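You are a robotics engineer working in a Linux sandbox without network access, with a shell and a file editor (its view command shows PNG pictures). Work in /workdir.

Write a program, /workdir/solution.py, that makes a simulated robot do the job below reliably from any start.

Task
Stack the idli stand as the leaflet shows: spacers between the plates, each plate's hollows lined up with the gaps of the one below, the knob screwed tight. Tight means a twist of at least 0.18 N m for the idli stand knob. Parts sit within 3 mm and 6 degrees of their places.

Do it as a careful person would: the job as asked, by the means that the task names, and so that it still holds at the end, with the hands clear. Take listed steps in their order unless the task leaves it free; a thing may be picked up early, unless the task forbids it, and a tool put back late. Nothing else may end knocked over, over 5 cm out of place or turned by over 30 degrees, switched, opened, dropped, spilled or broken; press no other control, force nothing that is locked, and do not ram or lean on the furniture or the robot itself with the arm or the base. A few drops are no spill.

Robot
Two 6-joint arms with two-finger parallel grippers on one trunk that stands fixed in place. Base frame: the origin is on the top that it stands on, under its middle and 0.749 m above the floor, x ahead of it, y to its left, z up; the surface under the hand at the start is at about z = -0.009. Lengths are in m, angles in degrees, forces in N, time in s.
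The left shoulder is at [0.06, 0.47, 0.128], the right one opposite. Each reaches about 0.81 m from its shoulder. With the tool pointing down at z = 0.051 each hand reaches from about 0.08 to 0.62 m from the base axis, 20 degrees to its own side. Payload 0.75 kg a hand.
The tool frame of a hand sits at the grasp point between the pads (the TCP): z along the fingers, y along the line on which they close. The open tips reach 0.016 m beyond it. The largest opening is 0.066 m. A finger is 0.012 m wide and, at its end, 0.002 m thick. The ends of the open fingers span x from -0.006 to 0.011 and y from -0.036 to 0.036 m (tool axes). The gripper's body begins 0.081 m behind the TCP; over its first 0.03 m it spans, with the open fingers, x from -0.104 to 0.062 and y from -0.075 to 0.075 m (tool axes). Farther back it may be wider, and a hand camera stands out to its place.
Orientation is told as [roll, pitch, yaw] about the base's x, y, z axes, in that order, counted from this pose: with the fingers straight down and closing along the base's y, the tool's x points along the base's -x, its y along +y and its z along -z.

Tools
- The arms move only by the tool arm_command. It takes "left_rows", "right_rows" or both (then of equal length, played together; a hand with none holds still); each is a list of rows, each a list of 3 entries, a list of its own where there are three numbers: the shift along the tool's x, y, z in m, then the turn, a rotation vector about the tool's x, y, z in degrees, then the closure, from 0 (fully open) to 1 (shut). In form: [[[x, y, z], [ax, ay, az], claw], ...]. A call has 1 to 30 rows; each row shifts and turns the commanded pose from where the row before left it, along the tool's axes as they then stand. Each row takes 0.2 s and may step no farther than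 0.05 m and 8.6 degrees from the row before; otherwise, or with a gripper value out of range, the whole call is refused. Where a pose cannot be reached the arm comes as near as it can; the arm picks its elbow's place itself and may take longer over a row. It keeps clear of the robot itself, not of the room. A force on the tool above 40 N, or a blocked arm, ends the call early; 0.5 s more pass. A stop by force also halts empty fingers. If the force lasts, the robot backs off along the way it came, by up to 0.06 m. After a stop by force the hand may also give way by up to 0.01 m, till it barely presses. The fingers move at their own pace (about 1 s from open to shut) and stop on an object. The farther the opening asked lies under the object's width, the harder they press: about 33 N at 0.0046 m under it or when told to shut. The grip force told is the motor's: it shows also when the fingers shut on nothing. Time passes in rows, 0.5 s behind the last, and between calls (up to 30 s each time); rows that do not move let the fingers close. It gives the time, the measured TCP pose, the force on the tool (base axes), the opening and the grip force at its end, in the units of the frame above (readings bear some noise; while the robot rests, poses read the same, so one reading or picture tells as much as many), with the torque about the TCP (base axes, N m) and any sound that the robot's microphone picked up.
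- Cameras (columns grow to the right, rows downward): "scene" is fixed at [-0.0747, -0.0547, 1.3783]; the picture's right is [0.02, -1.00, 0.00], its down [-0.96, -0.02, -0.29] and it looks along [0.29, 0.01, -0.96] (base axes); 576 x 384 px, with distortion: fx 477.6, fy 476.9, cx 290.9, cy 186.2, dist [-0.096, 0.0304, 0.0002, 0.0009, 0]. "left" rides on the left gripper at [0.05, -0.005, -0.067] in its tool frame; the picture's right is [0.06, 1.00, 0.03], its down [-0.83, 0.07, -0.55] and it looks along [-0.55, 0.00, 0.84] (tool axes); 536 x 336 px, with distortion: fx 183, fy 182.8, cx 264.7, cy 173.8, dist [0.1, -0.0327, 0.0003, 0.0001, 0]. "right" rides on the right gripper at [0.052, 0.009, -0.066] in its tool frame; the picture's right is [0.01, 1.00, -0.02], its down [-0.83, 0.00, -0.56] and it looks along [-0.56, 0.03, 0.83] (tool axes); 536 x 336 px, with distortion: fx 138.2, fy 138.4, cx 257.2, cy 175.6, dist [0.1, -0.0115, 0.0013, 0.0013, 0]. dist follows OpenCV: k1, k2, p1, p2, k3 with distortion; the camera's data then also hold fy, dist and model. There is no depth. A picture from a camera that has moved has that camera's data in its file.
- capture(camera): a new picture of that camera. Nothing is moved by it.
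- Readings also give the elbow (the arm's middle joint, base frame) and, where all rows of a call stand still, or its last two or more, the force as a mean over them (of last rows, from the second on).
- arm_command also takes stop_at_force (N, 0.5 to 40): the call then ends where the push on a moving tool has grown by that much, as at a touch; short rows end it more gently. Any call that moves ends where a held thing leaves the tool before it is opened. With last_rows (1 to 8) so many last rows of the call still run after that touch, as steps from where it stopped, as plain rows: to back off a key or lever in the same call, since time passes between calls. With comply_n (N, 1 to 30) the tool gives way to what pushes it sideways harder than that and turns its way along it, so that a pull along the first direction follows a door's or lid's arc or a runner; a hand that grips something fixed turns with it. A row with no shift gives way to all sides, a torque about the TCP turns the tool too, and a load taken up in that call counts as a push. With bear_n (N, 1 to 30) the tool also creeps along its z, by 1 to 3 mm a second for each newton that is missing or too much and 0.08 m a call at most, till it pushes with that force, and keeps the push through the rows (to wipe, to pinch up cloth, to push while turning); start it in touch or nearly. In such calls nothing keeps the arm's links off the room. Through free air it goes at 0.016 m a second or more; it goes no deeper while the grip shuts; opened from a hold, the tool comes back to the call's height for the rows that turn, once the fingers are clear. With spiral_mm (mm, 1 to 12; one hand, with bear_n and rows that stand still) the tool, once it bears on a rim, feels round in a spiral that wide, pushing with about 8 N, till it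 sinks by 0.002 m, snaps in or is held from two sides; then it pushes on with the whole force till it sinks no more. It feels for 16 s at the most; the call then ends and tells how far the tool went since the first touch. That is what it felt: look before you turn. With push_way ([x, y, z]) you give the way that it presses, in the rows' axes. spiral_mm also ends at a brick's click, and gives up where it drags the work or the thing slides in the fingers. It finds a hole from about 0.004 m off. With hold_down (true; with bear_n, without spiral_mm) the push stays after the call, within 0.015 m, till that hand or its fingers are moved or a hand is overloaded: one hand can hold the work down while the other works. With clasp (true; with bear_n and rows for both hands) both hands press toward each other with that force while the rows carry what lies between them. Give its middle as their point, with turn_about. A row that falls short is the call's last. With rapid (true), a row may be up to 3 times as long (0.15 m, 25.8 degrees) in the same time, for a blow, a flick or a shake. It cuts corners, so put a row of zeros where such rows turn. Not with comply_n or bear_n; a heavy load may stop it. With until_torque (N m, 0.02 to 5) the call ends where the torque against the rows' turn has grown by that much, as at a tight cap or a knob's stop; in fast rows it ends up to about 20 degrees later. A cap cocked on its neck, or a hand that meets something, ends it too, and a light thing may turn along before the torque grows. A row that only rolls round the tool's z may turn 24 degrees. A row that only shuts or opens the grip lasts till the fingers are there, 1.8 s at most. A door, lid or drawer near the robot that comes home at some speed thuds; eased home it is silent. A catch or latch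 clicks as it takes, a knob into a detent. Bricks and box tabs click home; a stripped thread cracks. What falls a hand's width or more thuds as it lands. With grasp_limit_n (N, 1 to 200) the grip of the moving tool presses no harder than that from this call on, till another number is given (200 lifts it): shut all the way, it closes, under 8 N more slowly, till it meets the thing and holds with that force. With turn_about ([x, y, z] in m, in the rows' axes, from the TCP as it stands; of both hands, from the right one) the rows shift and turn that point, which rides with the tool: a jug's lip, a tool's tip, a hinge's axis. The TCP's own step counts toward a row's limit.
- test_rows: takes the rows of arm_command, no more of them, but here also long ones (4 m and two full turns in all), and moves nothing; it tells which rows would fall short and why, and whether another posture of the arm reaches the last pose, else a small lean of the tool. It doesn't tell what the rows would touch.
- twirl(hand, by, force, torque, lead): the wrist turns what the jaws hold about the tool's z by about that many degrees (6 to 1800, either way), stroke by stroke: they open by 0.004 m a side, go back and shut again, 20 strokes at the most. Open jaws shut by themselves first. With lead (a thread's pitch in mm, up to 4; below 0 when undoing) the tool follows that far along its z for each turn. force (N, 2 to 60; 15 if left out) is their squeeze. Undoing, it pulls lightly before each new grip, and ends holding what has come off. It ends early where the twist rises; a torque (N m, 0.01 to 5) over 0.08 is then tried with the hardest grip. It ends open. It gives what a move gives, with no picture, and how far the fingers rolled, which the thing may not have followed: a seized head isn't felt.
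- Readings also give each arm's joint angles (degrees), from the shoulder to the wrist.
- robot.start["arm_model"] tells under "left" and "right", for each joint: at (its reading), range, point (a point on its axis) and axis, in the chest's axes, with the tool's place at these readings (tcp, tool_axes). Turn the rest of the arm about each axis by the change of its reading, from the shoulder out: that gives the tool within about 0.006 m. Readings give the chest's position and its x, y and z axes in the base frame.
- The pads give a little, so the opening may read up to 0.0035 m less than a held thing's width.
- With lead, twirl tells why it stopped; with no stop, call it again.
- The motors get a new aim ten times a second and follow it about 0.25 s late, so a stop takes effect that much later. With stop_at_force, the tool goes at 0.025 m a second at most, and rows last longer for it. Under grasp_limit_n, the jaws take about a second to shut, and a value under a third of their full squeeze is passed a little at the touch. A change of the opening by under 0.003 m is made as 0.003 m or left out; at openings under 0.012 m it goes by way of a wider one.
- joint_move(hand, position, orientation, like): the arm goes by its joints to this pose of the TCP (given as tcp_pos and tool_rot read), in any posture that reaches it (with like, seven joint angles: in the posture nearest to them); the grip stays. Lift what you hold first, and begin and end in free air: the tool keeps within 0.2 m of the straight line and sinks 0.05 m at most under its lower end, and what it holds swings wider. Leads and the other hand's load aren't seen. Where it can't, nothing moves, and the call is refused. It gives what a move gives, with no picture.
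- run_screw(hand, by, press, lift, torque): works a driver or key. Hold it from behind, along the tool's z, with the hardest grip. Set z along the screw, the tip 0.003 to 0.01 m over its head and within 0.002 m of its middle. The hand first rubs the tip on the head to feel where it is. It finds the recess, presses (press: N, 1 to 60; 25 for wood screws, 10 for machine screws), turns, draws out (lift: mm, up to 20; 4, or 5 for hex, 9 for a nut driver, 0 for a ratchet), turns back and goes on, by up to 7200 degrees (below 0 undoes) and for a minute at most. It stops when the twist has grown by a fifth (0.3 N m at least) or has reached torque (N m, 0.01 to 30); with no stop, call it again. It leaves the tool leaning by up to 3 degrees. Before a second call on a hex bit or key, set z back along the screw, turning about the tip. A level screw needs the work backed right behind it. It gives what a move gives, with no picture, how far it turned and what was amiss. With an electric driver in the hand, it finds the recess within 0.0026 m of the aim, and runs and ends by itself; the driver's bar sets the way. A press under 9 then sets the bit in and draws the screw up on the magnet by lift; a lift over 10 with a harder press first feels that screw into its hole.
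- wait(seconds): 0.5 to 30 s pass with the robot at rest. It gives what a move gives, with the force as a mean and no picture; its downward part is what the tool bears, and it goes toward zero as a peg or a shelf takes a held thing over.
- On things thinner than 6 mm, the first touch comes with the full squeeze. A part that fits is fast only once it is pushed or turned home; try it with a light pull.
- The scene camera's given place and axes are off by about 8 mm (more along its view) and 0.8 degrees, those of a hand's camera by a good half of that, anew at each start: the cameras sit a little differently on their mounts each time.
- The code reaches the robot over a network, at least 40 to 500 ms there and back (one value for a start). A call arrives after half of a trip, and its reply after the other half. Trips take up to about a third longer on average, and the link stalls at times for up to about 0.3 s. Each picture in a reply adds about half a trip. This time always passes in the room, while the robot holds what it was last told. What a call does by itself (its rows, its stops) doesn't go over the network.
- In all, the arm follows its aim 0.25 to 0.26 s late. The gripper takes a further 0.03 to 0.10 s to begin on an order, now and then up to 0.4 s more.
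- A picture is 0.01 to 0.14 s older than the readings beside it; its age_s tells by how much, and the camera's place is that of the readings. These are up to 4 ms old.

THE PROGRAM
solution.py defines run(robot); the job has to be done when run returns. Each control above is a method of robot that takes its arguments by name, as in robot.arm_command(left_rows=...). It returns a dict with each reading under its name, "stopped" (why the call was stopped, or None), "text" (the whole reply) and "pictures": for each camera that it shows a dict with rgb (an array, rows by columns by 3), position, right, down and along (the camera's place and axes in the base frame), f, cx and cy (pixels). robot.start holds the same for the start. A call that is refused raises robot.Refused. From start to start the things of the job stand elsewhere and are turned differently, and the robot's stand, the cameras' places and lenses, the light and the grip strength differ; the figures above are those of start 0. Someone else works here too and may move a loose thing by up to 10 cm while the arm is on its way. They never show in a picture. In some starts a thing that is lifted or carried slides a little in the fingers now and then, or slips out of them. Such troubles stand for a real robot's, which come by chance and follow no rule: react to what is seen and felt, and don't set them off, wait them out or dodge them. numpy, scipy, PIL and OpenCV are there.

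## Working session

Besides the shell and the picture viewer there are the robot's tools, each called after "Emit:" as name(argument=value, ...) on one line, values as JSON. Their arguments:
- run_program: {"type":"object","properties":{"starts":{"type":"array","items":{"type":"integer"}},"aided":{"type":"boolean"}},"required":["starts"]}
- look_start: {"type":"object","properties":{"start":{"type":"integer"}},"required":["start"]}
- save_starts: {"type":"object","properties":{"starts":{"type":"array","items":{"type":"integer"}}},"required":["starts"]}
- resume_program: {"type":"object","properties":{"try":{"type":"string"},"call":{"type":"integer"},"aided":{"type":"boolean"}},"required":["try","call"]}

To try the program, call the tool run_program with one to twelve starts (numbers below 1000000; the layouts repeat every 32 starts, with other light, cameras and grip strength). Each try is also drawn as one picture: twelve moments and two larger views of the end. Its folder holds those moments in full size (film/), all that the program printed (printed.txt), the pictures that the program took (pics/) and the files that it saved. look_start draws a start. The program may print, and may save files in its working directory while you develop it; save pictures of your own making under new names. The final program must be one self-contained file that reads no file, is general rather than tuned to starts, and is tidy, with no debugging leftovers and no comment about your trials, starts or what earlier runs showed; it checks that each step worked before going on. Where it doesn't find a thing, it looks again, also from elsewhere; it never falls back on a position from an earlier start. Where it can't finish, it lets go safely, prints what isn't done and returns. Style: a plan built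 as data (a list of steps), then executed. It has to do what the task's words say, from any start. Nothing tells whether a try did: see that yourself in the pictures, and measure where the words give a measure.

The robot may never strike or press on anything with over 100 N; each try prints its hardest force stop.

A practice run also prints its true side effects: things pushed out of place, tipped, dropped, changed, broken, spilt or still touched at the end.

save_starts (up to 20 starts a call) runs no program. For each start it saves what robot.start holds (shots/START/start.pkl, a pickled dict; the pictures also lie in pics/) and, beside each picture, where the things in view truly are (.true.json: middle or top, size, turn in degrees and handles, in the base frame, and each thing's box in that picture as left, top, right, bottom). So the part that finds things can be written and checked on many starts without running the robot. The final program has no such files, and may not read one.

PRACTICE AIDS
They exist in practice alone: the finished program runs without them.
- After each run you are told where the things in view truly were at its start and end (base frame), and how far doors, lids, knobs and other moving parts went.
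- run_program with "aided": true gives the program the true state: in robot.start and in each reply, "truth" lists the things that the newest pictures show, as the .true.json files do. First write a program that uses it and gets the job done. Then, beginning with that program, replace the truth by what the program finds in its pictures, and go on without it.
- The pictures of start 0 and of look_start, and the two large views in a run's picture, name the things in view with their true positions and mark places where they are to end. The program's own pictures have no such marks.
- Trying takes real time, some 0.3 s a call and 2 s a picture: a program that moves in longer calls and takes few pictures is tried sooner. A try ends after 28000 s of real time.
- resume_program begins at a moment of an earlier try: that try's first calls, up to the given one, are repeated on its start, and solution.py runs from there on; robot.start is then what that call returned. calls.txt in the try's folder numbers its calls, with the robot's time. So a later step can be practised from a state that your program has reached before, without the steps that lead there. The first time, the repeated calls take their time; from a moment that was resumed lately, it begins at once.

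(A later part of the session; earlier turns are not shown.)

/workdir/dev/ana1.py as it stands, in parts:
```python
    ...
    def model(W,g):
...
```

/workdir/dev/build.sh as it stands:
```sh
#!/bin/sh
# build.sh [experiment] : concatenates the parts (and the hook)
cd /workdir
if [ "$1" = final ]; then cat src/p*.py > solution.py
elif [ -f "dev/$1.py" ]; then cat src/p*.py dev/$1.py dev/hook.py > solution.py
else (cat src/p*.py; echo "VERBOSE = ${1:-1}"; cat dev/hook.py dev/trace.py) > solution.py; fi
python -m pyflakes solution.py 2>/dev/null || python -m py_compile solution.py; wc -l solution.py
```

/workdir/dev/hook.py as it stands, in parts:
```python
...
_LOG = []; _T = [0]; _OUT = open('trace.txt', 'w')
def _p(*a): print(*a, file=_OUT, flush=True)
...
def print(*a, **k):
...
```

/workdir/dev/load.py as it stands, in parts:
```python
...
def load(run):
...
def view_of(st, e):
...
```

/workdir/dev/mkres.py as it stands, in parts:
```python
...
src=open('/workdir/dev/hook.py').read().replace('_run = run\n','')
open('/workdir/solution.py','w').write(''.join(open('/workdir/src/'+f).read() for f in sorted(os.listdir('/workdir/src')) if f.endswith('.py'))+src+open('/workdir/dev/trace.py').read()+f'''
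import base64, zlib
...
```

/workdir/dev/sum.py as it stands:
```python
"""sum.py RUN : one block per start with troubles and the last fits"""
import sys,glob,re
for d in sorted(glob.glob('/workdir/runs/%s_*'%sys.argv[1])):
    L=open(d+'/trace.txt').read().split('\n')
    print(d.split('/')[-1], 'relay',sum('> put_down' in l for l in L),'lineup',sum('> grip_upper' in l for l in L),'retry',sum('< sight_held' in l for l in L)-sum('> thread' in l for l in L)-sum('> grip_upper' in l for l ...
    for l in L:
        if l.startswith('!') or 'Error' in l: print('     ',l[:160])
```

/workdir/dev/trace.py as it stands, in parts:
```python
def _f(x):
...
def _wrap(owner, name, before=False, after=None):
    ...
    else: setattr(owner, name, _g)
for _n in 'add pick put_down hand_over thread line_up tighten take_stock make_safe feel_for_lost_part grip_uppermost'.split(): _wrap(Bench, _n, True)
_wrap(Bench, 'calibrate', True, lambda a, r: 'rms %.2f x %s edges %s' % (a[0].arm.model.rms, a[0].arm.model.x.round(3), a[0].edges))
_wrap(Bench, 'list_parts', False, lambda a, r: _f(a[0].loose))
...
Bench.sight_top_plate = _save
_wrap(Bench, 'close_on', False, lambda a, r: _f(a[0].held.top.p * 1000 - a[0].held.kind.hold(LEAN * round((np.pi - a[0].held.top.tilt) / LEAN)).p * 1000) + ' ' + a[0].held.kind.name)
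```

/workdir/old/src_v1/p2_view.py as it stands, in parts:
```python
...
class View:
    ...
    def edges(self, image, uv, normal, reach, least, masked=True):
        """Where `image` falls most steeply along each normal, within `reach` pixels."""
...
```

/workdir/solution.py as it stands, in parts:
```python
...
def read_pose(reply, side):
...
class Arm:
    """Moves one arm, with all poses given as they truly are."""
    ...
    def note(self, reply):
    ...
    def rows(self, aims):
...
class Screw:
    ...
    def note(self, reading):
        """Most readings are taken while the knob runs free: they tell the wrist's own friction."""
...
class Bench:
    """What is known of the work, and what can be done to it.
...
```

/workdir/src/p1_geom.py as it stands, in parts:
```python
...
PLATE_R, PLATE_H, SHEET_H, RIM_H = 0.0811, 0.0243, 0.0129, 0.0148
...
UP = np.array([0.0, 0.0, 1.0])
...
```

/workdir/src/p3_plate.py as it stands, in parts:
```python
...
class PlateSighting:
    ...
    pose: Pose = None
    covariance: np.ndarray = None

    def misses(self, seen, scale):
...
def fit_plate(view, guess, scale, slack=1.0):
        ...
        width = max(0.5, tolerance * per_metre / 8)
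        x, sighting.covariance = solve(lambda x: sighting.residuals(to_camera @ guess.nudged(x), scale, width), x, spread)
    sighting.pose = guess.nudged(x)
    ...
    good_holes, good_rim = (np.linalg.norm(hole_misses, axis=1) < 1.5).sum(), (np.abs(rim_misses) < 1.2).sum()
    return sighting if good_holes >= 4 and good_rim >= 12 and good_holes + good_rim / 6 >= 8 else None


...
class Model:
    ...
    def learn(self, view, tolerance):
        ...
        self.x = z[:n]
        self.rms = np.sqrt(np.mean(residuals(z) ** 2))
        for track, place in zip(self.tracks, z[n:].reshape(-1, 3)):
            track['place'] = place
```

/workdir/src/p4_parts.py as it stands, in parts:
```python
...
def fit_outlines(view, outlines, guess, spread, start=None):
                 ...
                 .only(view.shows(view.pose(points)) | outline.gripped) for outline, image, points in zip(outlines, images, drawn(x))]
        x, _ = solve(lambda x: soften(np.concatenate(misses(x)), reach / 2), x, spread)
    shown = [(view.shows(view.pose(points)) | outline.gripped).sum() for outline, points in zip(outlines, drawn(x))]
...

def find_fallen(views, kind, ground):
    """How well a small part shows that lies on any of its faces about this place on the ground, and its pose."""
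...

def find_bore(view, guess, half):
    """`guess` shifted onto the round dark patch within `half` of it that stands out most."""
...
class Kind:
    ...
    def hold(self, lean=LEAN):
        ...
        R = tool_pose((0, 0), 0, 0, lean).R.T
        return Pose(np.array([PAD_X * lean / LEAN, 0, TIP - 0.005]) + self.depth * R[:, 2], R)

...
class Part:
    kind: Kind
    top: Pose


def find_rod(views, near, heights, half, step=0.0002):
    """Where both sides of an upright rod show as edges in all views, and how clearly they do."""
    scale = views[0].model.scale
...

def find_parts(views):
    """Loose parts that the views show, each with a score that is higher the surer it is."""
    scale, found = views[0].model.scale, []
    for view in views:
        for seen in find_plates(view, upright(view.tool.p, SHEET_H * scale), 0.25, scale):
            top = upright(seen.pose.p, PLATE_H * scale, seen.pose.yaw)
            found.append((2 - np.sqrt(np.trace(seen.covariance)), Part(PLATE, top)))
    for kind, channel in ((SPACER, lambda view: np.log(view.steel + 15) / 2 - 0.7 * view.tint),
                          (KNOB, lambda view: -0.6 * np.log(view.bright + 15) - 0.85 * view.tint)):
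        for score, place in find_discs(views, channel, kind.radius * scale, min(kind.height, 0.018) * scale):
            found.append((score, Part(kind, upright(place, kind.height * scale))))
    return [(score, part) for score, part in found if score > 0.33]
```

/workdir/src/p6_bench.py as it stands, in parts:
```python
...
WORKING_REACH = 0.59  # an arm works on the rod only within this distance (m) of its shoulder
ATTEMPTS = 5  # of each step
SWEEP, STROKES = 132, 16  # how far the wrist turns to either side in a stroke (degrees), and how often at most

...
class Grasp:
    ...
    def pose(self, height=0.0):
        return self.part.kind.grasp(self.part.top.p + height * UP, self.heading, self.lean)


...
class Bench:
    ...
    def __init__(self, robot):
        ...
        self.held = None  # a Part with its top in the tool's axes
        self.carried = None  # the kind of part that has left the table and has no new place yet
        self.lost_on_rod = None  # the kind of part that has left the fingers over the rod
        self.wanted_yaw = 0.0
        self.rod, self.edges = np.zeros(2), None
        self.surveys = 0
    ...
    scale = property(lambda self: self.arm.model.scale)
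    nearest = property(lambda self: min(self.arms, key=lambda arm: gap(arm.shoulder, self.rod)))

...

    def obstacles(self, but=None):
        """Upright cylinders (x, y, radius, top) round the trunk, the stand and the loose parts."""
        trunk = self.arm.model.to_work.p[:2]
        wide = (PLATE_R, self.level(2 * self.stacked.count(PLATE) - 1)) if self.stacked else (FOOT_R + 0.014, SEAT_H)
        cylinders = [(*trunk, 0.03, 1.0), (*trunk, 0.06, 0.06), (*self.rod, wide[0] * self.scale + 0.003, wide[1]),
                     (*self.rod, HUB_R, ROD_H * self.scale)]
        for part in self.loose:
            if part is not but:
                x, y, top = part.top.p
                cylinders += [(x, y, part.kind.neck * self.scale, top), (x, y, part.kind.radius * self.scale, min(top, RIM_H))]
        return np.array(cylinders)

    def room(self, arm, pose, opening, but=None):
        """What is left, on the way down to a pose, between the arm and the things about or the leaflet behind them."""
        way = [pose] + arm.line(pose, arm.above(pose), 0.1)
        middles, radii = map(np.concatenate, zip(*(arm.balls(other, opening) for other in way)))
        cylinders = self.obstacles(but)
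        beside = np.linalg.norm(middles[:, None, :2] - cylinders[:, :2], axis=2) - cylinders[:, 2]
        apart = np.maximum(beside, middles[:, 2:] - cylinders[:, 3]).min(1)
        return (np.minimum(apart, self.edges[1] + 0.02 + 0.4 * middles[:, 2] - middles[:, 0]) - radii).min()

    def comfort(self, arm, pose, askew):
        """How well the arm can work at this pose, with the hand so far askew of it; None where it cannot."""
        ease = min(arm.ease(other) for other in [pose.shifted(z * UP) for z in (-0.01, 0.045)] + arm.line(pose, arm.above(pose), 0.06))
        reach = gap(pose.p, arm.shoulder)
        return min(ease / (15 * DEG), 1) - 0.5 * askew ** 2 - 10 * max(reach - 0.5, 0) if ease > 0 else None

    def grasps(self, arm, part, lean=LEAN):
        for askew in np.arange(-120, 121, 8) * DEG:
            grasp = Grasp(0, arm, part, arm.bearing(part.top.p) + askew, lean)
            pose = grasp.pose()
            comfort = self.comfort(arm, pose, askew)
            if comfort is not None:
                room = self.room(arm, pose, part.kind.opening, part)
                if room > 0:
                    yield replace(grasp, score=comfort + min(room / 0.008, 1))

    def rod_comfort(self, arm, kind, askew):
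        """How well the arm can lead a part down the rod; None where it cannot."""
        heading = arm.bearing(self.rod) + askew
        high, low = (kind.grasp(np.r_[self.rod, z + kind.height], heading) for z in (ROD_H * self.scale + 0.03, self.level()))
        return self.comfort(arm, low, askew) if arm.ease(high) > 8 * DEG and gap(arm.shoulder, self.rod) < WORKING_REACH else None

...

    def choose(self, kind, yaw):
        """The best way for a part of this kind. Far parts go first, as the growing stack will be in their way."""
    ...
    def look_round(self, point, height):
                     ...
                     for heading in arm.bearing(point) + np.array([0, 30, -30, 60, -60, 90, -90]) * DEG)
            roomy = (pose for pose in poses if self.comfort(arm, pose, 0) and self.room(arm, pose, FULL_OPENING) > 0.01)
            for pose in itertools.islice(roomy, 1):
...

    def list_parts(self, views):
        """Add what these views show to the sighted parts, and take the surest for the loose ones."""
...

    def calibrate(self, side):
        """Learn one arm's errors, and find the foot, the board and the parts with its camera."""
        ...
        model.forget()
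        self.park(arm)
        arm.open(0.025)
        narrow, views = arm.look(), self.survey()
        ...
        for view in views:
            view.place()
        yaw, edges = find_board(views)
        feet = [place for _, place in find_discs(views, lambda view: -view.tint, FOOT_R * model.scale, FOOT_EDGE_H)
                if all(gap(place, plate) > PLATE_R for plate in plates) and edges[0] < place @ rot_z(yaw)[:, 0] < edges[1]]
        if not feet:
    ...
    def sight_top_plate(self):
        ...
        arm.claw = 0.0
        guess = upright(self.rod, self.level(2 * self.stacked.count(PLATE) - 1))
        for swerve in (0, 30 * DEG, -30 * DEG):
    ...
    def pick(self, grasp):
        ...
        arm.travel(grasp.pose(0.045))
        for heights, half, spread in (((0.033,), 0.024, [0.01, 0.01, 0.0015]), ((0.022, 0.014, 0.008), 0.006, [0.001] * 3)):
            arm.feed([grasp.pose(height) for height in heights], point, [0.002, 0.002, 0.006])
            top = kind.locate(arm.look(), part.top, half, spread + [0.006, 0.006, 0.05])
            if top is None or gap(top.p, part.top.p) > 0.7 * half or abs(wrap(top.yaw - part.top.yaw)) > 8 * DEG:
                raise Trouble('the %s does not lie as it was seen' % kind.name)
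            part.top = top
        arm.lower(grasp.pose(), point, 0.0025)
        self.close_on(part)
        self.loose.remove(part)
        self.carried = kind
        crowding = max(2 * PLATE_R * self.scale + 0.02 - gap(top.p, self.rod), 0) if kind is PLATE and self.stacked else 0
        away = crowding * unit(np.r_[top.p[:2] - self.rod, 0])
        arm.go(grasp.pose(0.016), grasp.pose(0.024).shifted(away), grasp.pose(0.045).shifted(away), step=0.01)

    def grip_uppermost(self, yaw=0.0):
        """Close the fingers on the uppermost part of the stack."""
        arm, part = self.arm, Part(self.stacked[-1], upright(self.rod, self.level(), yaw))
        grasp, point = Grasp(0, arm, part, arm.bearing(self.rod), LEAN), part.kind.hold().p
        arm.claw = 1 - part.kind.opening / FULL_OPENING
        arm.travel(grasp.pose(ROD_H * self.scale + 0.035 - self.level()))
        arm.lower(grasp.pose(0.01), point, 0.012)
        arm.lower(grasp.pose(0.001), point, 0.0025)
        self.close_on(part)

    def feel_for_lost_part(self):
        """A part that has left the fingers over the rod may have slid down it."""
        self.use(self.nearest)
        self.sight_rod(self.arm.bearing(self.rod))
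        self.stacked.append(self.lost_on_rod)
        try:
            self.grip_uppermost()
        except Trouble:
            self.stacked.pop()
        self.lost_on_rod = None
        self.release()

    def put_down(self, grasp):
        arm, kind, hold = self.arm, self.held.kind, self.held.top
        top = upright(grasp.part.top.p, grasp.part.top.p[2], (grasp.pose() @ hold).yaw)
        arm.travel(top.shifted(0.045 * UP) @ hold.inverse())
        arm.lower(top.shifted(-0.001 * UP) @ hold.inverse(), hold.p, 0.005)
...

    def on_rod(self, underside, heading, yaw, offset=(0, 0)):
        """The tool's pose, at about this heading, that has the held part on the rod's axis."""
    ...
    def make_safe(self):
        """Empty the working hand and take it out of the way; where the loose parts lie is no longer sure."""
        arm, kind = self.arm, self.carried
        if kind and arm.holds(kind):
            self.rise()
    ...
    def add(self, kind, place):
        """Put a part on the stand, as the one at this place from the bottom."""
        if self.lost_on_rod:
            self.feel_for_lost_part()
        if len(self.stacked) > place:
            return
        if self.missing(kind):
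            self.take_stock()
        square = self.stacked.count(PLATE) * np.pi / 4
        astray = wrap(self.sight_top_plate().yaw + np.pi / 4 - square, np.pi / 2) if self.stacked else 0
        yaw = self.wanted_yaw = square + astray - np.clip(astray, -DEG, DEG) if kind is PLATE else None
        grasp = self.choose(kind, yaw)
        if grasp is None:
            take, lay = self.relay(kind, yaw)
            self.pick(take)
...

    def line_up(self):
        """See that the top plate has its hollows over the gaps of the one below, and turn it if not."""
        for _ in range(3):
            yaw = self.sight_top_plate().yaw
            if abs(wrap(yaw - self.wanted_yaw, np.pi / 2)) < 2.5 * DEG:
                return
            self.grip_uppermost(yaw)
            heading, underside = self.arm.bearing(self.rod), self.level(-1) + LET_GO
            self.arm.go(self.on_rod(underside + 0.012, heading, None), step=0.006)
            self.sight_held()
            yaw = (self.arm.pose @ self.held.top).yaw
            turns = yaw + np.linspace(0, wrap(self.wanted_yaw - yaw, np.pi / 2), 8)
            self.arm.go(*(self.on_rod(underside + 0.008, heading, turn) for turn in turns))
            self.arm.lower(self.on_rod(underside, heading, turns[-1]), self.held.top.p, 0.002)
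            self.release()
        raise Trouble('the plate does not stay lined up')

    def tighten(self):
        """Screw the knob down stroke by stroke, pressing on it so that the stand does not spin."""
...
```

```bash
cd /workdir && python - <<'E'
p='/workdir/src/p3_plate.py'; s=open(p).read()
s=s.replace("    covariance: np.ndarray = None\n","    support: float = 0  # the share of its holes and rim that is found\n")
s=s.replace("x, sighting.covariance = solve(","x, _ = solve(")
s=s.replace("    return sighting if good_holes >= 4 and good_rim >= 12 and good_holes + good_rim / 6 >= 8 else None\n",
"    sighting.support = (good_holes / len(STEAM_HOLES) + good_rim / len(LIP)) / 2\n    return sighting if good_holes >= 4 and good_rim >= 12 and sighting.support > 0.33 else None\n")
s=s.replace("        self.rms = np.sqrt(np.mean(residuals(z) ** 2))\n","")
open(p,'w').write(s)
p='/workdir/dev/trace.py'; s=open(p).read()
s=s.replace("'rms %.2f x %s edges %s' % (a[0].arm.model.rms, ","'x %s edges %s' % (")
open(p,'w').write(s)
E
cat > dev/tp.py <<'E'
exec(open('/workdir/dev/load.py').read())
def leaning(view,rod):
    scale=view.model.scale; found=[]
    planes=[(upright(view.tool.p,z),0.25) for z in (SHEET_H,0.03)]
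    for tilt,out in itertools.product(np.array([22,36,50])*DEG,ring(12)):
        planes.append((Pose(np.r_[rod,PLATE_R*np.sin(tilt)]+0.11*out,rot(tilt*np.cross(UP,out))),0.11))
    for plane,half in planes: found+=find_plates(view,plane,half,scale,10)
    return found
for d in sorted(glob.glob('/workdir/runs/0[23]*/cases.pkl'))[int(sys.argv[1])::2]:
    st,P,M=load(d.split('/')[-2])
    for c in pickle.load(open(d,'rb')):
        if c['kind']!='plate': continue
        V=[view_of(st,e) for e in P[c['marks'][0]:c['marks'][2]]]; o=[]; kept=[]; t0=time.time()
        S=sorted((s for v in V for s in leaning(v,c['rod'])),key=lambda s:-s.support)
        for s in S:
            if gap(s.pose.p,c['rod'])<0.06 or any(gap(s.pose.p,k.pose.p)<0.06 for k in kept): continue
            kept.append(s)
            t=min((t for t in c['all'] if t[0]=='plate'),key=lambda t:gap(t[1],s.pose.p)); e=(s.pose.p-t[1])*1000
            n=len({x.view for x in S if np.linalg.norm(x.pose.p-s.pose.p)<0.006})
            o.append('%.2f(%d):%.0f/%+.0f/%.0f=%d'%(s.support,n,np.hypot(*e[:2]),e[2],s.pose.tilt/DEG,t[2]))
        print(d[-12:-10],c['tilt'],'%.0fs'%(time.time()-t0),' '.join(o))
E
export OMP_NUM_THREADS=1; python dev/tp.py 0 > /tmp/a & python dev/tp.py 1; wait; cat /tmp/a
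```

```text
33 8 12s 0.99(4):1/+0/0=0 0.88(9):1/+0/8=8 0.78(6):1/+0/0=0 0.67(1):2/+0/0=0
33 9 9s 0.94(7):1/-0/8=9 0.82(1):1/+1/8=8 0.72(6):1/-1/0=0 0.51(1):3/+4/1=0
44 24 8s 1.00(2):2/+1/0=0 0.72(1):2/+2/0=0 0.58(4):2/+2/24=24
44 16 11s 0.99(5):1/+1/16=16 0.72(1):2/+2/0=0 0.57(2):2/+2/24=24
32 180 8s 1.00(7):3/+1/0=180 1.00(4):3/-0/0=0
32 31 8s 0.65(3):2/-0/6=174 0.62(3):2/+0/32=31
35 6 17s 0.99(4):1/+0/0=0 0.98(9):2/+0/6=6 0.93(7):1/+1/0=0 0.35(1):90/+27/19=0
35 14 14s 0.97(10):1/-0/14=14 0.81(1):1/+1/6=6 0.69(2):1/+1/0=0
43 9 11s 1.00(6):1/+1/0=0 0.60(3):1/+0/1=0 0.53(6):0/+1/9=9
47 49 8s 1.00(2):2/+1/0=0 0.81(5):2/-0/49=49
47 12 11s 0.97(3):3/-0/12=12 0.96(8):2/+0/1=0
```

```bash
cd /workdir && cp -r src old/src_025 && python - <<'E'
def sub(s,a,b,new):
    i=s.index(a); j=s.index(b,i) if b else len(s); return s[:i]+new+s[j:]
def rep(s,a,b):
    assert a in s,a
    return s.replace(a,b)
p='/workdir/src/p4_parts.py'; s=open(p).read()
s=rep(s,"PAD_X * lean / LEAN","PAD_X if lean else 0")
s=sub(s,"def find_fallen(","def find_bore",'''def find_fallen(views, kind, places):
    """How well a small part shows that lies, on any of its faces, on one of these places, and its pose."""
    found, middle, close = [], places.mean(0), box(*[(-0.002, 0.002, 9)] * 3)
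    for tilt, turns in [(0, 1), (90 * DEG, 40)] + [(180 * DEG, 1)] * (kind is KNOB):
        rest = kind.height / 2 * abs(np.cos(tilt)) + kind.radius * np.sin(tilt)
        for R in (rot(tilt * axis) for axis in ring(turns)):
            top = Pose(middle + (rest * UP + kind.height / 2 * R[:, 2]) * views[0].model.scale, R)
            _, top = match_shape(views, kind, top, places - middle)
            found.append(match_shape(views, kind, top, close))
    return max(found, key=lambda match: match[0])


''')
s=rep(s,'''    kind: Kind
    top: Pose
''','''    kind: Kind
    top: Pose

    middle = property(lambda self: self.top(-self.kind.height / 2 * UP))
    fallen = property(lambda self: self.top.tilt > 3 * DEG or self.top.p[2] > self.kind.height + 0.008)
''')
s=sub(s,"def find_parts(",None,'''def find_parts(views):
    """Loose parts that the views show, each with a score that is higher the surer it is."""
    scale, found = views[0].model.scale, []
    for view in views:
        for seen in find_plates(view, upright(view.tool.p, SHEET_H * scale), 0.25, scale):
            if seen.pose.tilt < 3 * DEG and abs(seen.pose.p[2] - SHEET_H) < 0.006:
                found.append((1.05 + seen.support, Part(PLATE, upright(seen.pose.p, PLATE_H * scale, seen.pose.yaw))))
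    for kind, channel in ((SPACER, lambda view: np.log(view.steel + 15) / 2 - 0.7 * view.tint),
                          (KNOB, lambda view: -0.6 * np.log(view.bright + 15) - 0.85 * view.tint)):
        for score, place in find_discs(views, channel, kind.radius * scale, min(kind.height, 0.018) * scale):
            found.append((score, Part(kind, upright(place, kind.height * scale))))
    return found


def find_leaning_plates(views, rod):
    """Plates, with their scores, that lie on other parts or lean against the stand."""
    scale, found = views[0].model.scale, []
    slopes = [(Pose(np.r_[rod, PLATE_R * np.sin(tilt)] + 0.11 * out, rot(tilt * np.cross(UP, out))), 0.11)
              for tilt in np.array([22, 36, 50, 64]) * DEG for out in ring(12)]
    for view in views:
        for plane, half in slopes + [(upright(view.tool.p, z), 0.25) for z in (0.005, 0.02, 0.035)]:
            for seen in find_plates(view, plane, half, scale, 10):
                if seen.support > 0.45:
                    found.append((1 + seen.support, Part(PLATE, seen.pose @ upright((0, 0), (PLATE_H - SHEET_H) * scale))))
    return found


''')
open(p,'w').write(s)

p='/workdir/src/p6_bench.py'; s=open(p).read()
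s=rep(s,"ATTEMPTS = 5  # of each step\n","""# How the hand may lean against the axis of a part that has fallen (degrees); a plate allows only the first four.
FALLEN_LEANS = (30, 15, 0, -15, 60, -55, 75, 90, 145, -145)
ATTEMPTS = 6  # of each step
""")
s=rep(s,"        return self.part.kind.grasp(self.part.top.p + height * UP, self.heading, self.lean)\n",
"""        top = self.part.top.shifted(height * UP)
        return top @ upright((0, 0), 0, self.heading - top.yaw) @ self.part.kind.hold(self.lean).inverse()
""")
s=rep(s,"""        self.carried = None  # the kind of part that has left the table and has no new place yet
        self.lost_on_rod = None  # the kind of part that has left the fingers over the rod
""","""        self.carried = None  # the Grasp of a part that has left the table and has no new place yet
        self.lost_over_rod = False
""")
s=sub(s,"    def obstacles(","    def rod_comfort",'''    def obstacles(self, but=None):
        """Upright cylinders (x, y, radius, top) round the trunk, the stand and the loose parts, but for one of these."""
        trunk = self.arm.model.to_work.p[:2]
        wide = (PLATE_R, self.plate_level) if self.stacked else (FOOT_R + 0.014, SEAT_H)
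        cylinders = [(*trunk, 0.03, 1.0), (*trunk, 0.06, 0.06), (*self.rod, wide[0] * self.scale + 0.003, wide[1]),
                     (*self.rod, HUB_R, ROD_H * self.scale)]
        for part in self.loose:
            if part is not but:
                (x, y, z), kind, slope = part.middle, part.kind, np.sin(part.top.tilt)
                cylinders += [(x, y, kind.neck * self.scale + 0.004 * slope, z + kind.height / 2),
                              (x, y, kind.radius * self.scale, z + 0.003 + kind.radius * slope)]
        cylinders = np.array(cylinders)
        for cylinder in cylinders:
            if but and gap(cylinder, but.middle) < cylinder[2] and cylinder[3] < but.middle[2] + 0.01:
                cylinder[3] = min(cylinder[3], but.middle[2] - 0.012)  # the fingertips may go down to what the part lies on
        return cylinders

    def room(self, arm, pose, opening, but=None):
        """What is left, on the way down to a pose, between the arm and the things about or the leaflet behind them."""
        way = [pose] + arm.line(pose, arm.above(pose), 0.1)
        middles, radii = map(np.concatenate, zip(*(arm.balls(other, opening) for other in way)))
        cylinders = self.obstacles(but)
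        beside = np.linalg.norm(middles[:, None, :2] - cylinders[:, :2], axis=2) - cylinders[:, 2]
        apart = np.maximum(beside, middles[:, 2:] - cylinders[:, 3]).min(1)
        return (np.minimum(apart, self.edges[1] + 0.02 + 0.4 * middles[:, 2] - middles[:, 0]) - radii).min()

    def comfort(self, arm, pose):
        """How well the arm can work at this pose; None where it cannot."""
        across = pose.R[:, 1]
        askew = wrap(np.arctan2(-across[0], across[1]) - arm.bearing(pose.p))
        if abs(askew) > 122 * DEG or abs(across[2]) > 0.45 or pose.tilt < 137 * DEG:
            return None
        ease = min(arm.ease(other) for other in [pose.shifted(z * UP) for z in (-0.01, 0.045)] + arm.line(pose, arm.above(pose), 0.06))
        stretch = max(gap(pose.p, arm.shoulder) - 0.5, 0)
        return min(ease / (15 * DEG), 1) - 0.5 * askew ** 2 - 10 * stretch - 3 * abs(across[2]) if ease > 0 else None

    def grasps(self, arm, part, lean=LEAN):
        for askew in np.arange(-176, 180, 8) * DEG:
            grasp = Grasp(0, arm, part, arm.bearing(part.top.p) + askew, lean)
            comfort = self.comfort(arm, grasp.pose())
            if comfort is not None:
                room = self.room(arm, grasp.pose(), part.kind.opening, part)
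                if room > 0:
                    yield replace(grasp, score=comfort + min(room / 0.008, 1))

''')
s=rep(s,"self.comfort(arm, low, askew)","self.comfort(arm, low)")
s=rep(s,"self.comfort(arm, pose, 0) and","self.comfort(arm, pose) is not None and")
s=rep(s,"    nearest = property(","    plate_level = property(lambda self: self.level(2 * self.stacked.count(PLATE) - 1))\n    nearest = property(")
s=rep(s,"upright(self.rod, self.level(2 * self.stacked.count(PLATE) - 1))","upright(self.rod, self.plate_level)")
s=rep(s,"    def choose(",'''    def place_for(self, grasp):
        """A way to lay down what this grasp takes, as upright as the hand's own lean allows."""
        lean = np.clip(grasp.lean, -30 * DEG, 40 * DEG)
        lays = (best(self.grasps(grasp.arm, place, lean)) for place in self.free_places(grasp.part.kind, grasp.arm))
        return next(filter(None, lays), None)

    def choose(''')
s=sub(s,"    def list_parts(","    def calibrate",'''    def spot_parts(self, views):
        for view, (x, y, radius, top) in itertools.product(views, self.obstacles()[2:4]):
            view.hide(np.vstack([ring(12, radius), ring(12, radius, top)]) + [x, y, 0])
        self.sighted += find_parts(views)

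    def list_parts(self, doubted=None):
        """Take the surest of the sighted parts for the loose ones; those of the doubted kind after a close look."""
        self.loose = []
        for score, part in sorted(self.sighted, key=lambda sighted: -sighted[0]):
            x, y, _ = place = part.middle
            by_board = self.edges[0] - 0.2 < x < self.edges[1] + 0.03 and abs(y) < 0.49
            free = gap(place, self.rod) > FOOT_R and all(gap(place, arm.shoulder) > 0.14 for arm in self.arms)
            distinct = all(gap(place, other.middle) > 0.8 * max(part.kind.radius, other.kind.radius) + 0.009 for other in self.loose)
            if by_board and free and distinct and self.missing(part.kind):
                if self.examine(part) if part.kind is doubted else score > 0.33:
                    self.loose.append(part)

    def examine(self, part):
        """See from close by whether a small part is there, and how it lies on the board or beside it."""
        ground = part.top.p * [1, 1, 0]
        views = self.look_round(ground, 0.06)
        if len(views) < 2:
            return False
        score, part.top = find_fallen(views, part.kind, ground + box((-0.016, 0.016, 23), (-0.016, 0.016, 23), (-0.012, 0, 5)))
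        if not part.fallen and part.top.p[2] > part.kind.height - 0.005:
            part.top.p[2] = part.kind.height * self.scale
        return score > 0.33

    def search_plates(self, kind):
        """Look for a small part that has fallen onto a plate."""
        hubs = [np.r_[self.rod, self.plate_level]] * bool(self.stacked) + [part.top.p for part in self.loose if part.kind is PLATE]
        matches = [(0.42, None)]
        for hub in hubs:
            views = self.look_round(hub, hub[2] + 0.08)
            for sector in ring(8, 0.05, RIM_H - PLATE_H) if len(views) > 1 else ():
                places = sector + box((-0.026, 0.026, 36), (-0.026, 0.026, 36), (0, 0, 1))
                out = np.linalg.norm(places[:, :2], axis=1)
                matches.append(find_fallen(views, kind, hub + places[(out > HUB_R + kind.radius) & (out < PLATE_R)]))
        _, top = max(matches, key=lambda match: match[0])
        self.loose += [Part(kind, top)] if top else []

    def take_stock(self, kind):
        """Find the loose parts anew; those of this kind however they may have fallen."""
        self.sighted = []
        for arm in sorted(self.arms, key=lambda arm: arm is not self.arm):
            self.use(arm)
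            views = self.survey()
            if kind is PLATE:
                self.sighted += find_leaning_plates(views, self.rod)
            self.spot_parts(views)
        self.list_parts(None if kind is PLATE else kind)
        if kind is not PLATE and self.missing(kind):
            self.search_plates(kind)

''')
s=rep(s,"""            view.place()
        self.list_parts(views)
""","""            view.place()
        self.spot_parts(views)
        self.list_parts()
""")
s=sub(s,"        for heights, half, spread in (((0.033,)","    def on_rod",'''        for heights, half, spread in (((0.033,), 0.024, [0.01, 0.01, 0.0015]), ((0.022, 0.014, 0.008), 0.006, [0.001] * 3)):
            arm.feed([grasp.pose(height) for height in heights], point, [0.002, 0.002, 0.006])
            if part.top.tilt < 80 * DEG:
                top = kind.locate(arm.look(), part.top, half, spread + [0.006, 0.006, 0.006 if part.fallen else 0.05])
                if top is None or gap(top.p, part.top.p) > 0.7 * half or abs(wrap(top.yaw - part.top.yaw)) > 8 * DEG:
                    raise Trouble('the %s does not lie as it was seen' % kind.name)
                part.top = top
        arm.lower(grasp.pose(), point, 0.0025)
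        self.close_on(part)
        self.loose.remove(part)
        self.carried = grasp
        crowding = max(2 * PLATE_R * self.scale + 0.02 - gap(part.top.p, self.rod), 0) if kind is PLATE and self.stacked else 0
        away, lift = crowding * unit(np.r_[part.top.p[:2] - self.rod, 0]), 0.04 * np.sin(part.top.tilt)
        arm.go(grasp.pose(0.012), *(grasp.pose(height + lift).shifted(share * away)
                                    for height, share in ((0.018, 0.3), (0.024, 1), (0.045, 1))), step=0.01)

    def grip_on_rod(self, kind, level, yaw=0.0):
        """Close the fingers on the part of the stack that has its top at this level."""
        arm, part = self.arm, Part(kind, upright(self.rod, level, yaw))
        grasp, point = Grasp(0, arm, part, arm.bearing(self.rod), LEAN), kind.hold().p
        arm.claw = 1 - kind.opening / FULL_OPENING
        arm.travel(grasp.pose(ROD_H * self.scale + 0.035 - level))
        arm.lower(grasp.pose(0.01), point, 0.012)
        arm.lower(grasp.pose(0.001), point, 0.0025)
        self.close_on(part)

    def feel_for_lost_part(self, kind):
        """A part that has left the fingers over the rod may have slid down it."""
        self.use(self.nearest)
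        self.sight_rod(self.arm.bearing(self.rod))
        try:
            self.grip_on_rod(kind, self.level() + kind.height * self.scale)
            self.stacked.append(kind)
        except Trouble as trouble:
            print('feel along the rod: %s' % trouble)
        self.release()

    def put_down(self, grasp):
        arm, kind, hold = self.arm, self.held.kind, self.held.top
        arm.travel(grasp.pose(0.045))
        arm.lower(grasp.pose(-0.002), kind.hold(grasp.lean).p, 0.004)
        top = arm.pose @ hold
        self.release()
        self.loose.append(Part(kind, upright(top.p, kind.height * self.scale, top.yaw)))

    def set_upright(self, part):
        """Take a part as it has fallen, and lay it on a free place of the board."""
        for lean in FALLEN_LEANS[:4] if part.kind is PLATE else FALLEN_LEANS:
            take = best(grasp for arm in self.arms for grasp in self.grasps(arm, part, lean * DEG))
            lay = take and self.place_for(take)
            if lay:
                self.pick(take)
                return self.put_down(lay)
        raise Trouble('no hand can take the fallen %s' % part.kind.name)

    def gather(self, kind):
        """Find the parts of this kind again, and set up those that have fallen; the uppermost first."""
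        for _ in range(5):
            self.take_stock(kind)
            fallen = [part for part in self.loose if part.fallen]
            if not fallen:
                break
            self.set_upright(max(fallen, key=lambda part: part.middle[2]))
        else:
            raise Trouble('a fallen %s does not stay upright' % kind.name)
        if self.missing(kind) and self.lost_over_rod:
            self.feel_for_lost_part(kind)
        self.lost_over_rod = False

''')
s=sub(s,"        arm, kind = self.arm, self.carried\n","        self.park(arm)\n        arm.settle()",'''        arm, grasp = self.arm, self.carried
        if grasp and arm.holds(grasp.part.kind):
            self.rise()
            lay = self.place_for(grasp)
            if lay is None:
                raise Trouble('there is no place to lay the %s down' % grasp.part.kind.name)
            self.put_down(lay)
        else:
            self.lost_over_rod |= bool(grasp) and gap(arm.pose.p, self.rod) < 0.03
            self.release()
''')
s=sub(s,"        if self.lost_on_rod:\n","        grasp = self.choose(kind, yaw)",'''        if self.missing(kind):
            self.gather(kind)
        if len(self.stacked) > place:
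            return
        square = self.stacked.count(PLATE) * np.pi / 4
        astray = wrap(self.line_up() + np.pi / 4 - square, np.pi / 2) if self.stacked else 0
        yaw = self.wanted_yaws[place] = square + astray - np.clip(astray, -DEG, DEG) if kind is PLATE else None
''')
s=rep(s,"        self.wanted_yaw = 0.0\n","        self.wanted_yaws = {}  # by place in the stack\n")
s=sub(s,"    def line_up(","    def tighten",'''    def line_up(self):
        """See that the top plate has its hollows over the gaps of the one below, and turn it if not; gives its yaw."""
        wanted = self.wanted_yaws[2 * self.stacked.count(PLATE) - 2]
        for tolerance in (2.5, 2.5, 3, 4):
            yaw = self.sight_top_plate().yaw
            if abs(wrap(wanted - yaw, np.pi / 2)) < tolerance * DEG:
                return yaw
            self.grip_on_rod(PLATE, self.plate_level, yaw)
            heading, underside = self.arm.bearing(self.rod), self.plate_level - PLATE_H * self.scale + LET_GO
            turns = yaw + np.linspace(0, np.clip(wrap(wanted - yaw, np.pi / 2), -40 * DEG, 40 * DEG), 6)
            self.arm.feed([self.on_rod(underside + 0.005, heading, turn) for turn in turns], self.held.top.p, [0.002, 0.002, 0.004])
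            self.arm.lower(self.on_rod(underside, heading, turns[-1]), self.held.top.p, 0.002)
            self.release()
        raise Trouble('the plate does not stay lined up')

''')
open(p,'w').write(s)
p='/workdir/dev/trace.py'; s=open(p).read()
s=s.replace("hand_over","set_upright search_plates").replace("grip_uppermost","grip_on_rod").replace(" line_up "," ")
s=s[:s.index("_wrap(Bench, 'close_on'")]+"_wrap(globals(), 'find_fallen', False, lambda a, r: _f(r) + ' views %d' % len(a[0]))\n"
open(p,'w').write(s)
E
sed -i 's/grip_upper/grip_on_rod/g; s/-sum(.> grip_on_rod. in l for l in L), \[l for.*$/)/' dev/sum.py; cat dev/sum.py | sed -n 5p
cat > dev/dd.py <<'E'
exec(open('/workdir/dev/load.py').read())
for d in sorted(glob.glob('/workdir/runs/0[23]*/cases.pkl')):
    st,P,M=load(d.split('/')[-2])
    for c in pickle.load(open(d,'rb')):
        odd=[t for t in c['all'] if t[0]!='plate' and (10<t[2]<170 or t[1][2]<0.003) and t[1][2]>-0.1]
        V=[view_of(st,e) for e in P[c['marks'][0]:c['marks'][1]]]
        if not odd or len(V)<5: continue
        F=[(s,p) for s,p in find_parts(V) if p.kind is not PLATE]
        o=['%s%s%d:%s'%(t[0][:2],(t[1]*1000).round().astype(int),t[2],['%.2f/%.0f'%(s,1000*gap(p.top.p,t[1])) for s,p in F if p.kind.name==t[0] and gap(p.top.p,t[1])<0.02]) for t in odd]
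        fp=['%s%.2f%s'%(p.kind.name[0],s,(p.top.p[:2]*100).round().astype(int)) for s,p in F if all(gap(p.top.p,t[1])>(0.08 if t[0]=='plate' else 0.02) for t in c['all']) and gap(p.top.p,(0,0))>0.09 and -.31<p.top.p[0]<.21 and abs(p.top.p[1])<.49]
        print(d[-12:-10],P[c['marks'][0]]['side'][0],' '.join(o),'FP',*fp)
E
python dev/dd.py | sed 's/  */ /g'
```

```text
    print(d.split('/')[-1], 'relay',sum('> put_down' in l for l in L),'lineup',sum('> grip_on_rod' in l for l in L),'retry',sum('< sight_held' in l for l in L)-sum('> thread' in l for l in L))
32 r kn[ -48 -184 17]90:['0.57/2'] FP
32 r kn[ -48 -184 17]90:['0.53/4'] FP
32 l sp[-159 151 0]90:['0.45/4'] kn[ -48 -184 17]90:['0.37/4'] FP
32 r sp[-159 151 0]90:['0.41/5'] kn[ 3 -238 17]90:['0.55/3'] FP
33 r kn[-243 74 1]180:['0.54/8'] FP
35 l sp[-167 147 -4]0:['0.56/1'] FP
35 r sp[-167 147 -4]0:['0.60/5'] FP
35 l sp[-167 147 -4]0:['0.45/4'] FP
35 r sp[-167 147 -4]0:['0.53/11'] kn[-145 -162 5]90:['0.53/4'] FP
35 r sp[-167 147 -4]0:['0.62/10'] kn[-145 -162 5]90:['0.46/2'] FP
35 l sp[-167 147 -4]0:['0.58/1'] kn[-145 -162 5]90:['0.45/8'] FP
44 r sp[-87 58 11]90:['0.42/1'] FP
44 r sp[-87 58 11]90:[] kn[ -56 -165 16]21:[] FP
47 r kn[ -68 -182 15]16:[] FP
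```

```bash
cd /workdir && cat > dev/inject.py <<'E'

_send, _close, _INJ = Arm.send, Bench.close_on, dict(places=None, rows=None)
def _iclose(self, part):
    _close(self, part)
    if _INJ['places'] is None:
        _INJ['rng'] = g = np.random.default_rng(int(self.arm.robot.start['pictures']['scene']['rgb'].sum()))
        _INJ['places'] = [int(g.choice([0, 2, 4, 6])), int(g.choice([1, 3, 5])), 7]
    if _sys._getframe(1).f_code.co_name == 'pick' and len(self.stacked) in _INJ['places'] and _sys._getframe(1).f_locals['grasp'].rod_heading is not None:
        _INJ['places'].remove(len(self.stacked)); _INJ['rows'] = int(_INJ['rng'].integers(*{PLATE: (15, 23), SPACER: (9, 21), KNOB: (5, 15)}[part.kind]))
def _isend(self, aims):
    n = _INJ['rows']
    if n is None or self.claw < 1: _INJ['rows'] = None; return _send(self, aims)
    if n >= len(aims): _INJ['rows'] -= len(aims); return _send(self, aims)
    _INJ['rows'] = None; aims = aims[:n + 3]; rows = self.rows(aims)
    for r in rows[self.side + '_rows'][n:]: r[2] = 0.35
    r = self.robot.arm_command(**rows); self.aim = read_pose(r, self.side) if r['stopped'] else aims[-1]; self.note(r); self.claw = 0.35
    raise Trouble('INJECTED at %s' % (self.pose.p * 1000).round())
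Arm.send, Bench.close_on = _isend, _iclose
_gather = Bench.gather
def _igather(self, kind):
    for a in self.arms: self.park(a)
    T = self.arm.robot.capture(camera='scene').get('truth') or []; _LOG.append(dict(kind='scene'))
    _p('! LIES', [(t['name'].split()[-1], t['centre'], t['tilt']) for t in T if t['name'].split()[-1] in ('plate', 'spacer', 'knob') and t['tilt'] > 1])
    return _gather(self, kind)
Bench.gather = _igather
E
sed -i 's|^else (cat src|elif [ "$1" = inj ]; then cat src/p*.py dev/hook.py dev/trace.py dev/inject.py > solution.py\nelse (cat src|' dev/build.sh; sh dev/build.sh inj
```

```text
1688 solution.py
```

Emit:
run_program(starts=[93], aided=true)

```text
start 93: the program ran to its end; ended at 1485 s after 891 calls; force stops 0; side effects: none; picture: runs/029_start93/film.png
truly, at the start (base frame, m): idli plate middle [0.281, 0.128, 0.016], turned 48.0 degrees; steel spacer middle [0.25, -0.014, 0.011], turned 12.0 degrees; idli plate middle [0.413, -0.324, 0.016], turned 146.0 degrees; steel spacer middle [0.245, -0.057, 0.011], turned 162.0 degrees; idli plate middle [0.379, -0.027, 0.016], turned -143.0 degrees; steel spacer middle [0.252, -0.315, 0.011], turned 101.0 degrees; idli plate middle [0.286, -0.503, 0.016], turned 83.0 degrees; idli stand knob middle [0.255, -0.379, 0.017], turned -177.0 degrees; idli stand foot middle [0.313, -0.189, 0.095], turned -88.0 degrees; blue work board middle [0.352, -0.188, 0.001], turned -88.0 degrees
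truly, at the end (base frame, m): idli plate middle [0.311, -0.188, 0.045], turned -2.0 degrees; idli plate middle [0.311, -0.188, 0.122], turned 88.0 degrees; idli plate middle [0.311, -0.187, 0.083], turned -136.0 degrees; idli plate middle [0.311, -0.187, 0.16], turned 132.0 degrees; idli stand knob middle [0.312, -0.188, 0.185], turned 131.0 degrees; idli stand foot middle [0.312, -0.188, 0.095], turned -92.0 degrees; blue work board middle [0.352, -0.187, 0.001], turned -88.0 degrees; green checked napkin middle [0.259, -0.794, 0.01], its own corners [[0.369, -0.816, -0.007], [0.346, -0.717, -0.007], [0.168, -0.787, -0.007], [0.28, -0.909, -0.005]], 29% lying open; steel liner middle [0.641, -0.525, 0.025], turned -88.0 degrees
stack spacer 1: INJECTED at [-57. 172. 187.]
stack plate 3: INJECTED at [ 45. -50. 243.]
stack plate 3: stopped in row 11 (right hand): the held thing left the tool; the commanded pose is now the measured one
put the knob on: INJECTED at [ -68. -192.   65.]
The stand is stacked and its knob is tight.
```

```bash
cd /workdir && ls runs | tail -3; grep -v "^      m" runs/029_start93/trace.txt | grep "^!\|set_upright\|find_fallen\|put_down\|grip_on\|search_pl" | sed 's/  */ /g' | cut -c1-150
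```

```text
028_start44
028_start47
029_start93
! TROUBLE in thread INJECTED at [-57. 172. 187.]
! LIES []
 < find_fallen (0.7257, <[-64.3 132.9 13.4] y0.0 t0.0>) views 3
 < find_fallen (0.7207, <[-51.8 172.4 12.9] y0.0 t0.0>) views 3
 < find_fallen (0.7283, <[ -64.8 -124.6 13.4] y0.0 t0.0>) views 3
! TROUBLE in thread INJECTED at [ 45. -50. 243.]
! LIES [('plate', [0.403, -0.293, 0.047], 31), ('spacer', [0.313, -0.187, 0.103], 4), ('plate', [0.313, -0.187, 0.084], 4)]
> set_upright (plate<[ 91.1 -111.8 53.4] y-142.6 t30.6>) t 703.7
! TROUBLE in pick stopped in row 11 (right hand): the held thing left the tool; the commanded pose is now the measured one
! LIES []
! TROUBLE in pick INJECTED at [ -68. -192. 65.]
! LIES []
 < find_fallen (0.6132, <[ -67.6 -192.2 24.4] y0.0 t0.0>) views 3
```

```bash
cd /workdir && ls && wc -l src/*.py && cat dev/build.sh && cat dev/inject.py
```

```text
__pycache__
dev
old
pics
runs
shots
solution.py
src
start0
v
  186 src/p1_geom.py
  182 src/p2_view.py
  181 src/p3_plate.py
  281 src/p4_parts.py
  149 src/p5_arm.py
  605 src/p6_bench.py
 1584 total
#!/bin/sh
# build.sh [experiment] : concatenates the parts (and the hook)
cd /workdir
if [ "$1" = final ]; then cat src/p*.py > solution.py
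elif [ -f "dev/$1.py" ]; then cat src/p*.py dev/$1.py dev/hook.py > solution.py
elif [ "$1" = inj ]; then cat src/p*.py dev/hook.py dev/trace.py dev/inject.py > solution.py
else (cat src/p*.py; echo "VERBOSE = ${1:-1}"; cat dev/hook.py dev/trace.py) > solution.py; fi
python -m pyflakes solution.py 2>/dev/null || python -m py_compile solution.py; wc -l solution.py

_send, _close, _INJ = Arm.send, Bench.close_on, dict(places=None, rows=None)
def _iclose(self, part):
    _close(self, part)
    if _INJ['places'] is None:
        _INJ['rng'] = g = np.random.default_rng(int(self.arm.robot.start['pictures']['scene']['rgb'].sum()))
        _INJ['places'] = [int(g.choice([0, 2, 4, 6])), int(g.choice([1, 3, 5])), 7]
    if _sys._getframe(1).f_code.co_name == 'pick' and len(self.stacked) in _INJ['places'] and _sys._getframe(1).f_locals['grasp'].rod_heading is not None:
        _INJ['places'].remove(len(self.stacked)); _INJ['rows'] = int(_INJ['rng'].integers(*{PLATE: (15, 23), SPACER: (9, 21), KNOB: (5, 15)}[part.kind]))
def _isend(self, aims):
    n = _INJ['rows']
    if n is None or self.claw < 1: _INJ['rows'] = None; return _send(self, aims)
    if n >= len(aims): _INJ['rows'] -= len(aims); return _send(self, aims)
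    _INJ['rows'] = None; aims = aims[:n + 3]; rows = self.rows(aims)
    for r in rows[self.side + '_rows'][n:]: r[2] = 0.35
    r = self.robot.arm_command(**rows); self.aim = read_pose(r, self.side) if r['stopped'] else aims[-1]; self.note(r); self.claw = 0.35
    raise Trouble('INJECTED at %s' % (self.pose.p * 1000).round())
Arm.send, Bench.close_on = _isend, _iclose
_gather = Bench.gather
def _igather(self, kind):
    for a in self.arms: self.park(a)
    T = self.arm.robot.capture(camera='scene').get('truth') or []; _LOG.append(dict(kind='scene'))
    _p('! LIES', [(t['name'].split()[-1], t['centre'], t['tilt']) for t in T if t['name'].split()[-1] in ('plate', 'spacer', 'knob') and t['tilt'] > 1])
    return _gather(self, kind)
Bench.gather = _igather
```

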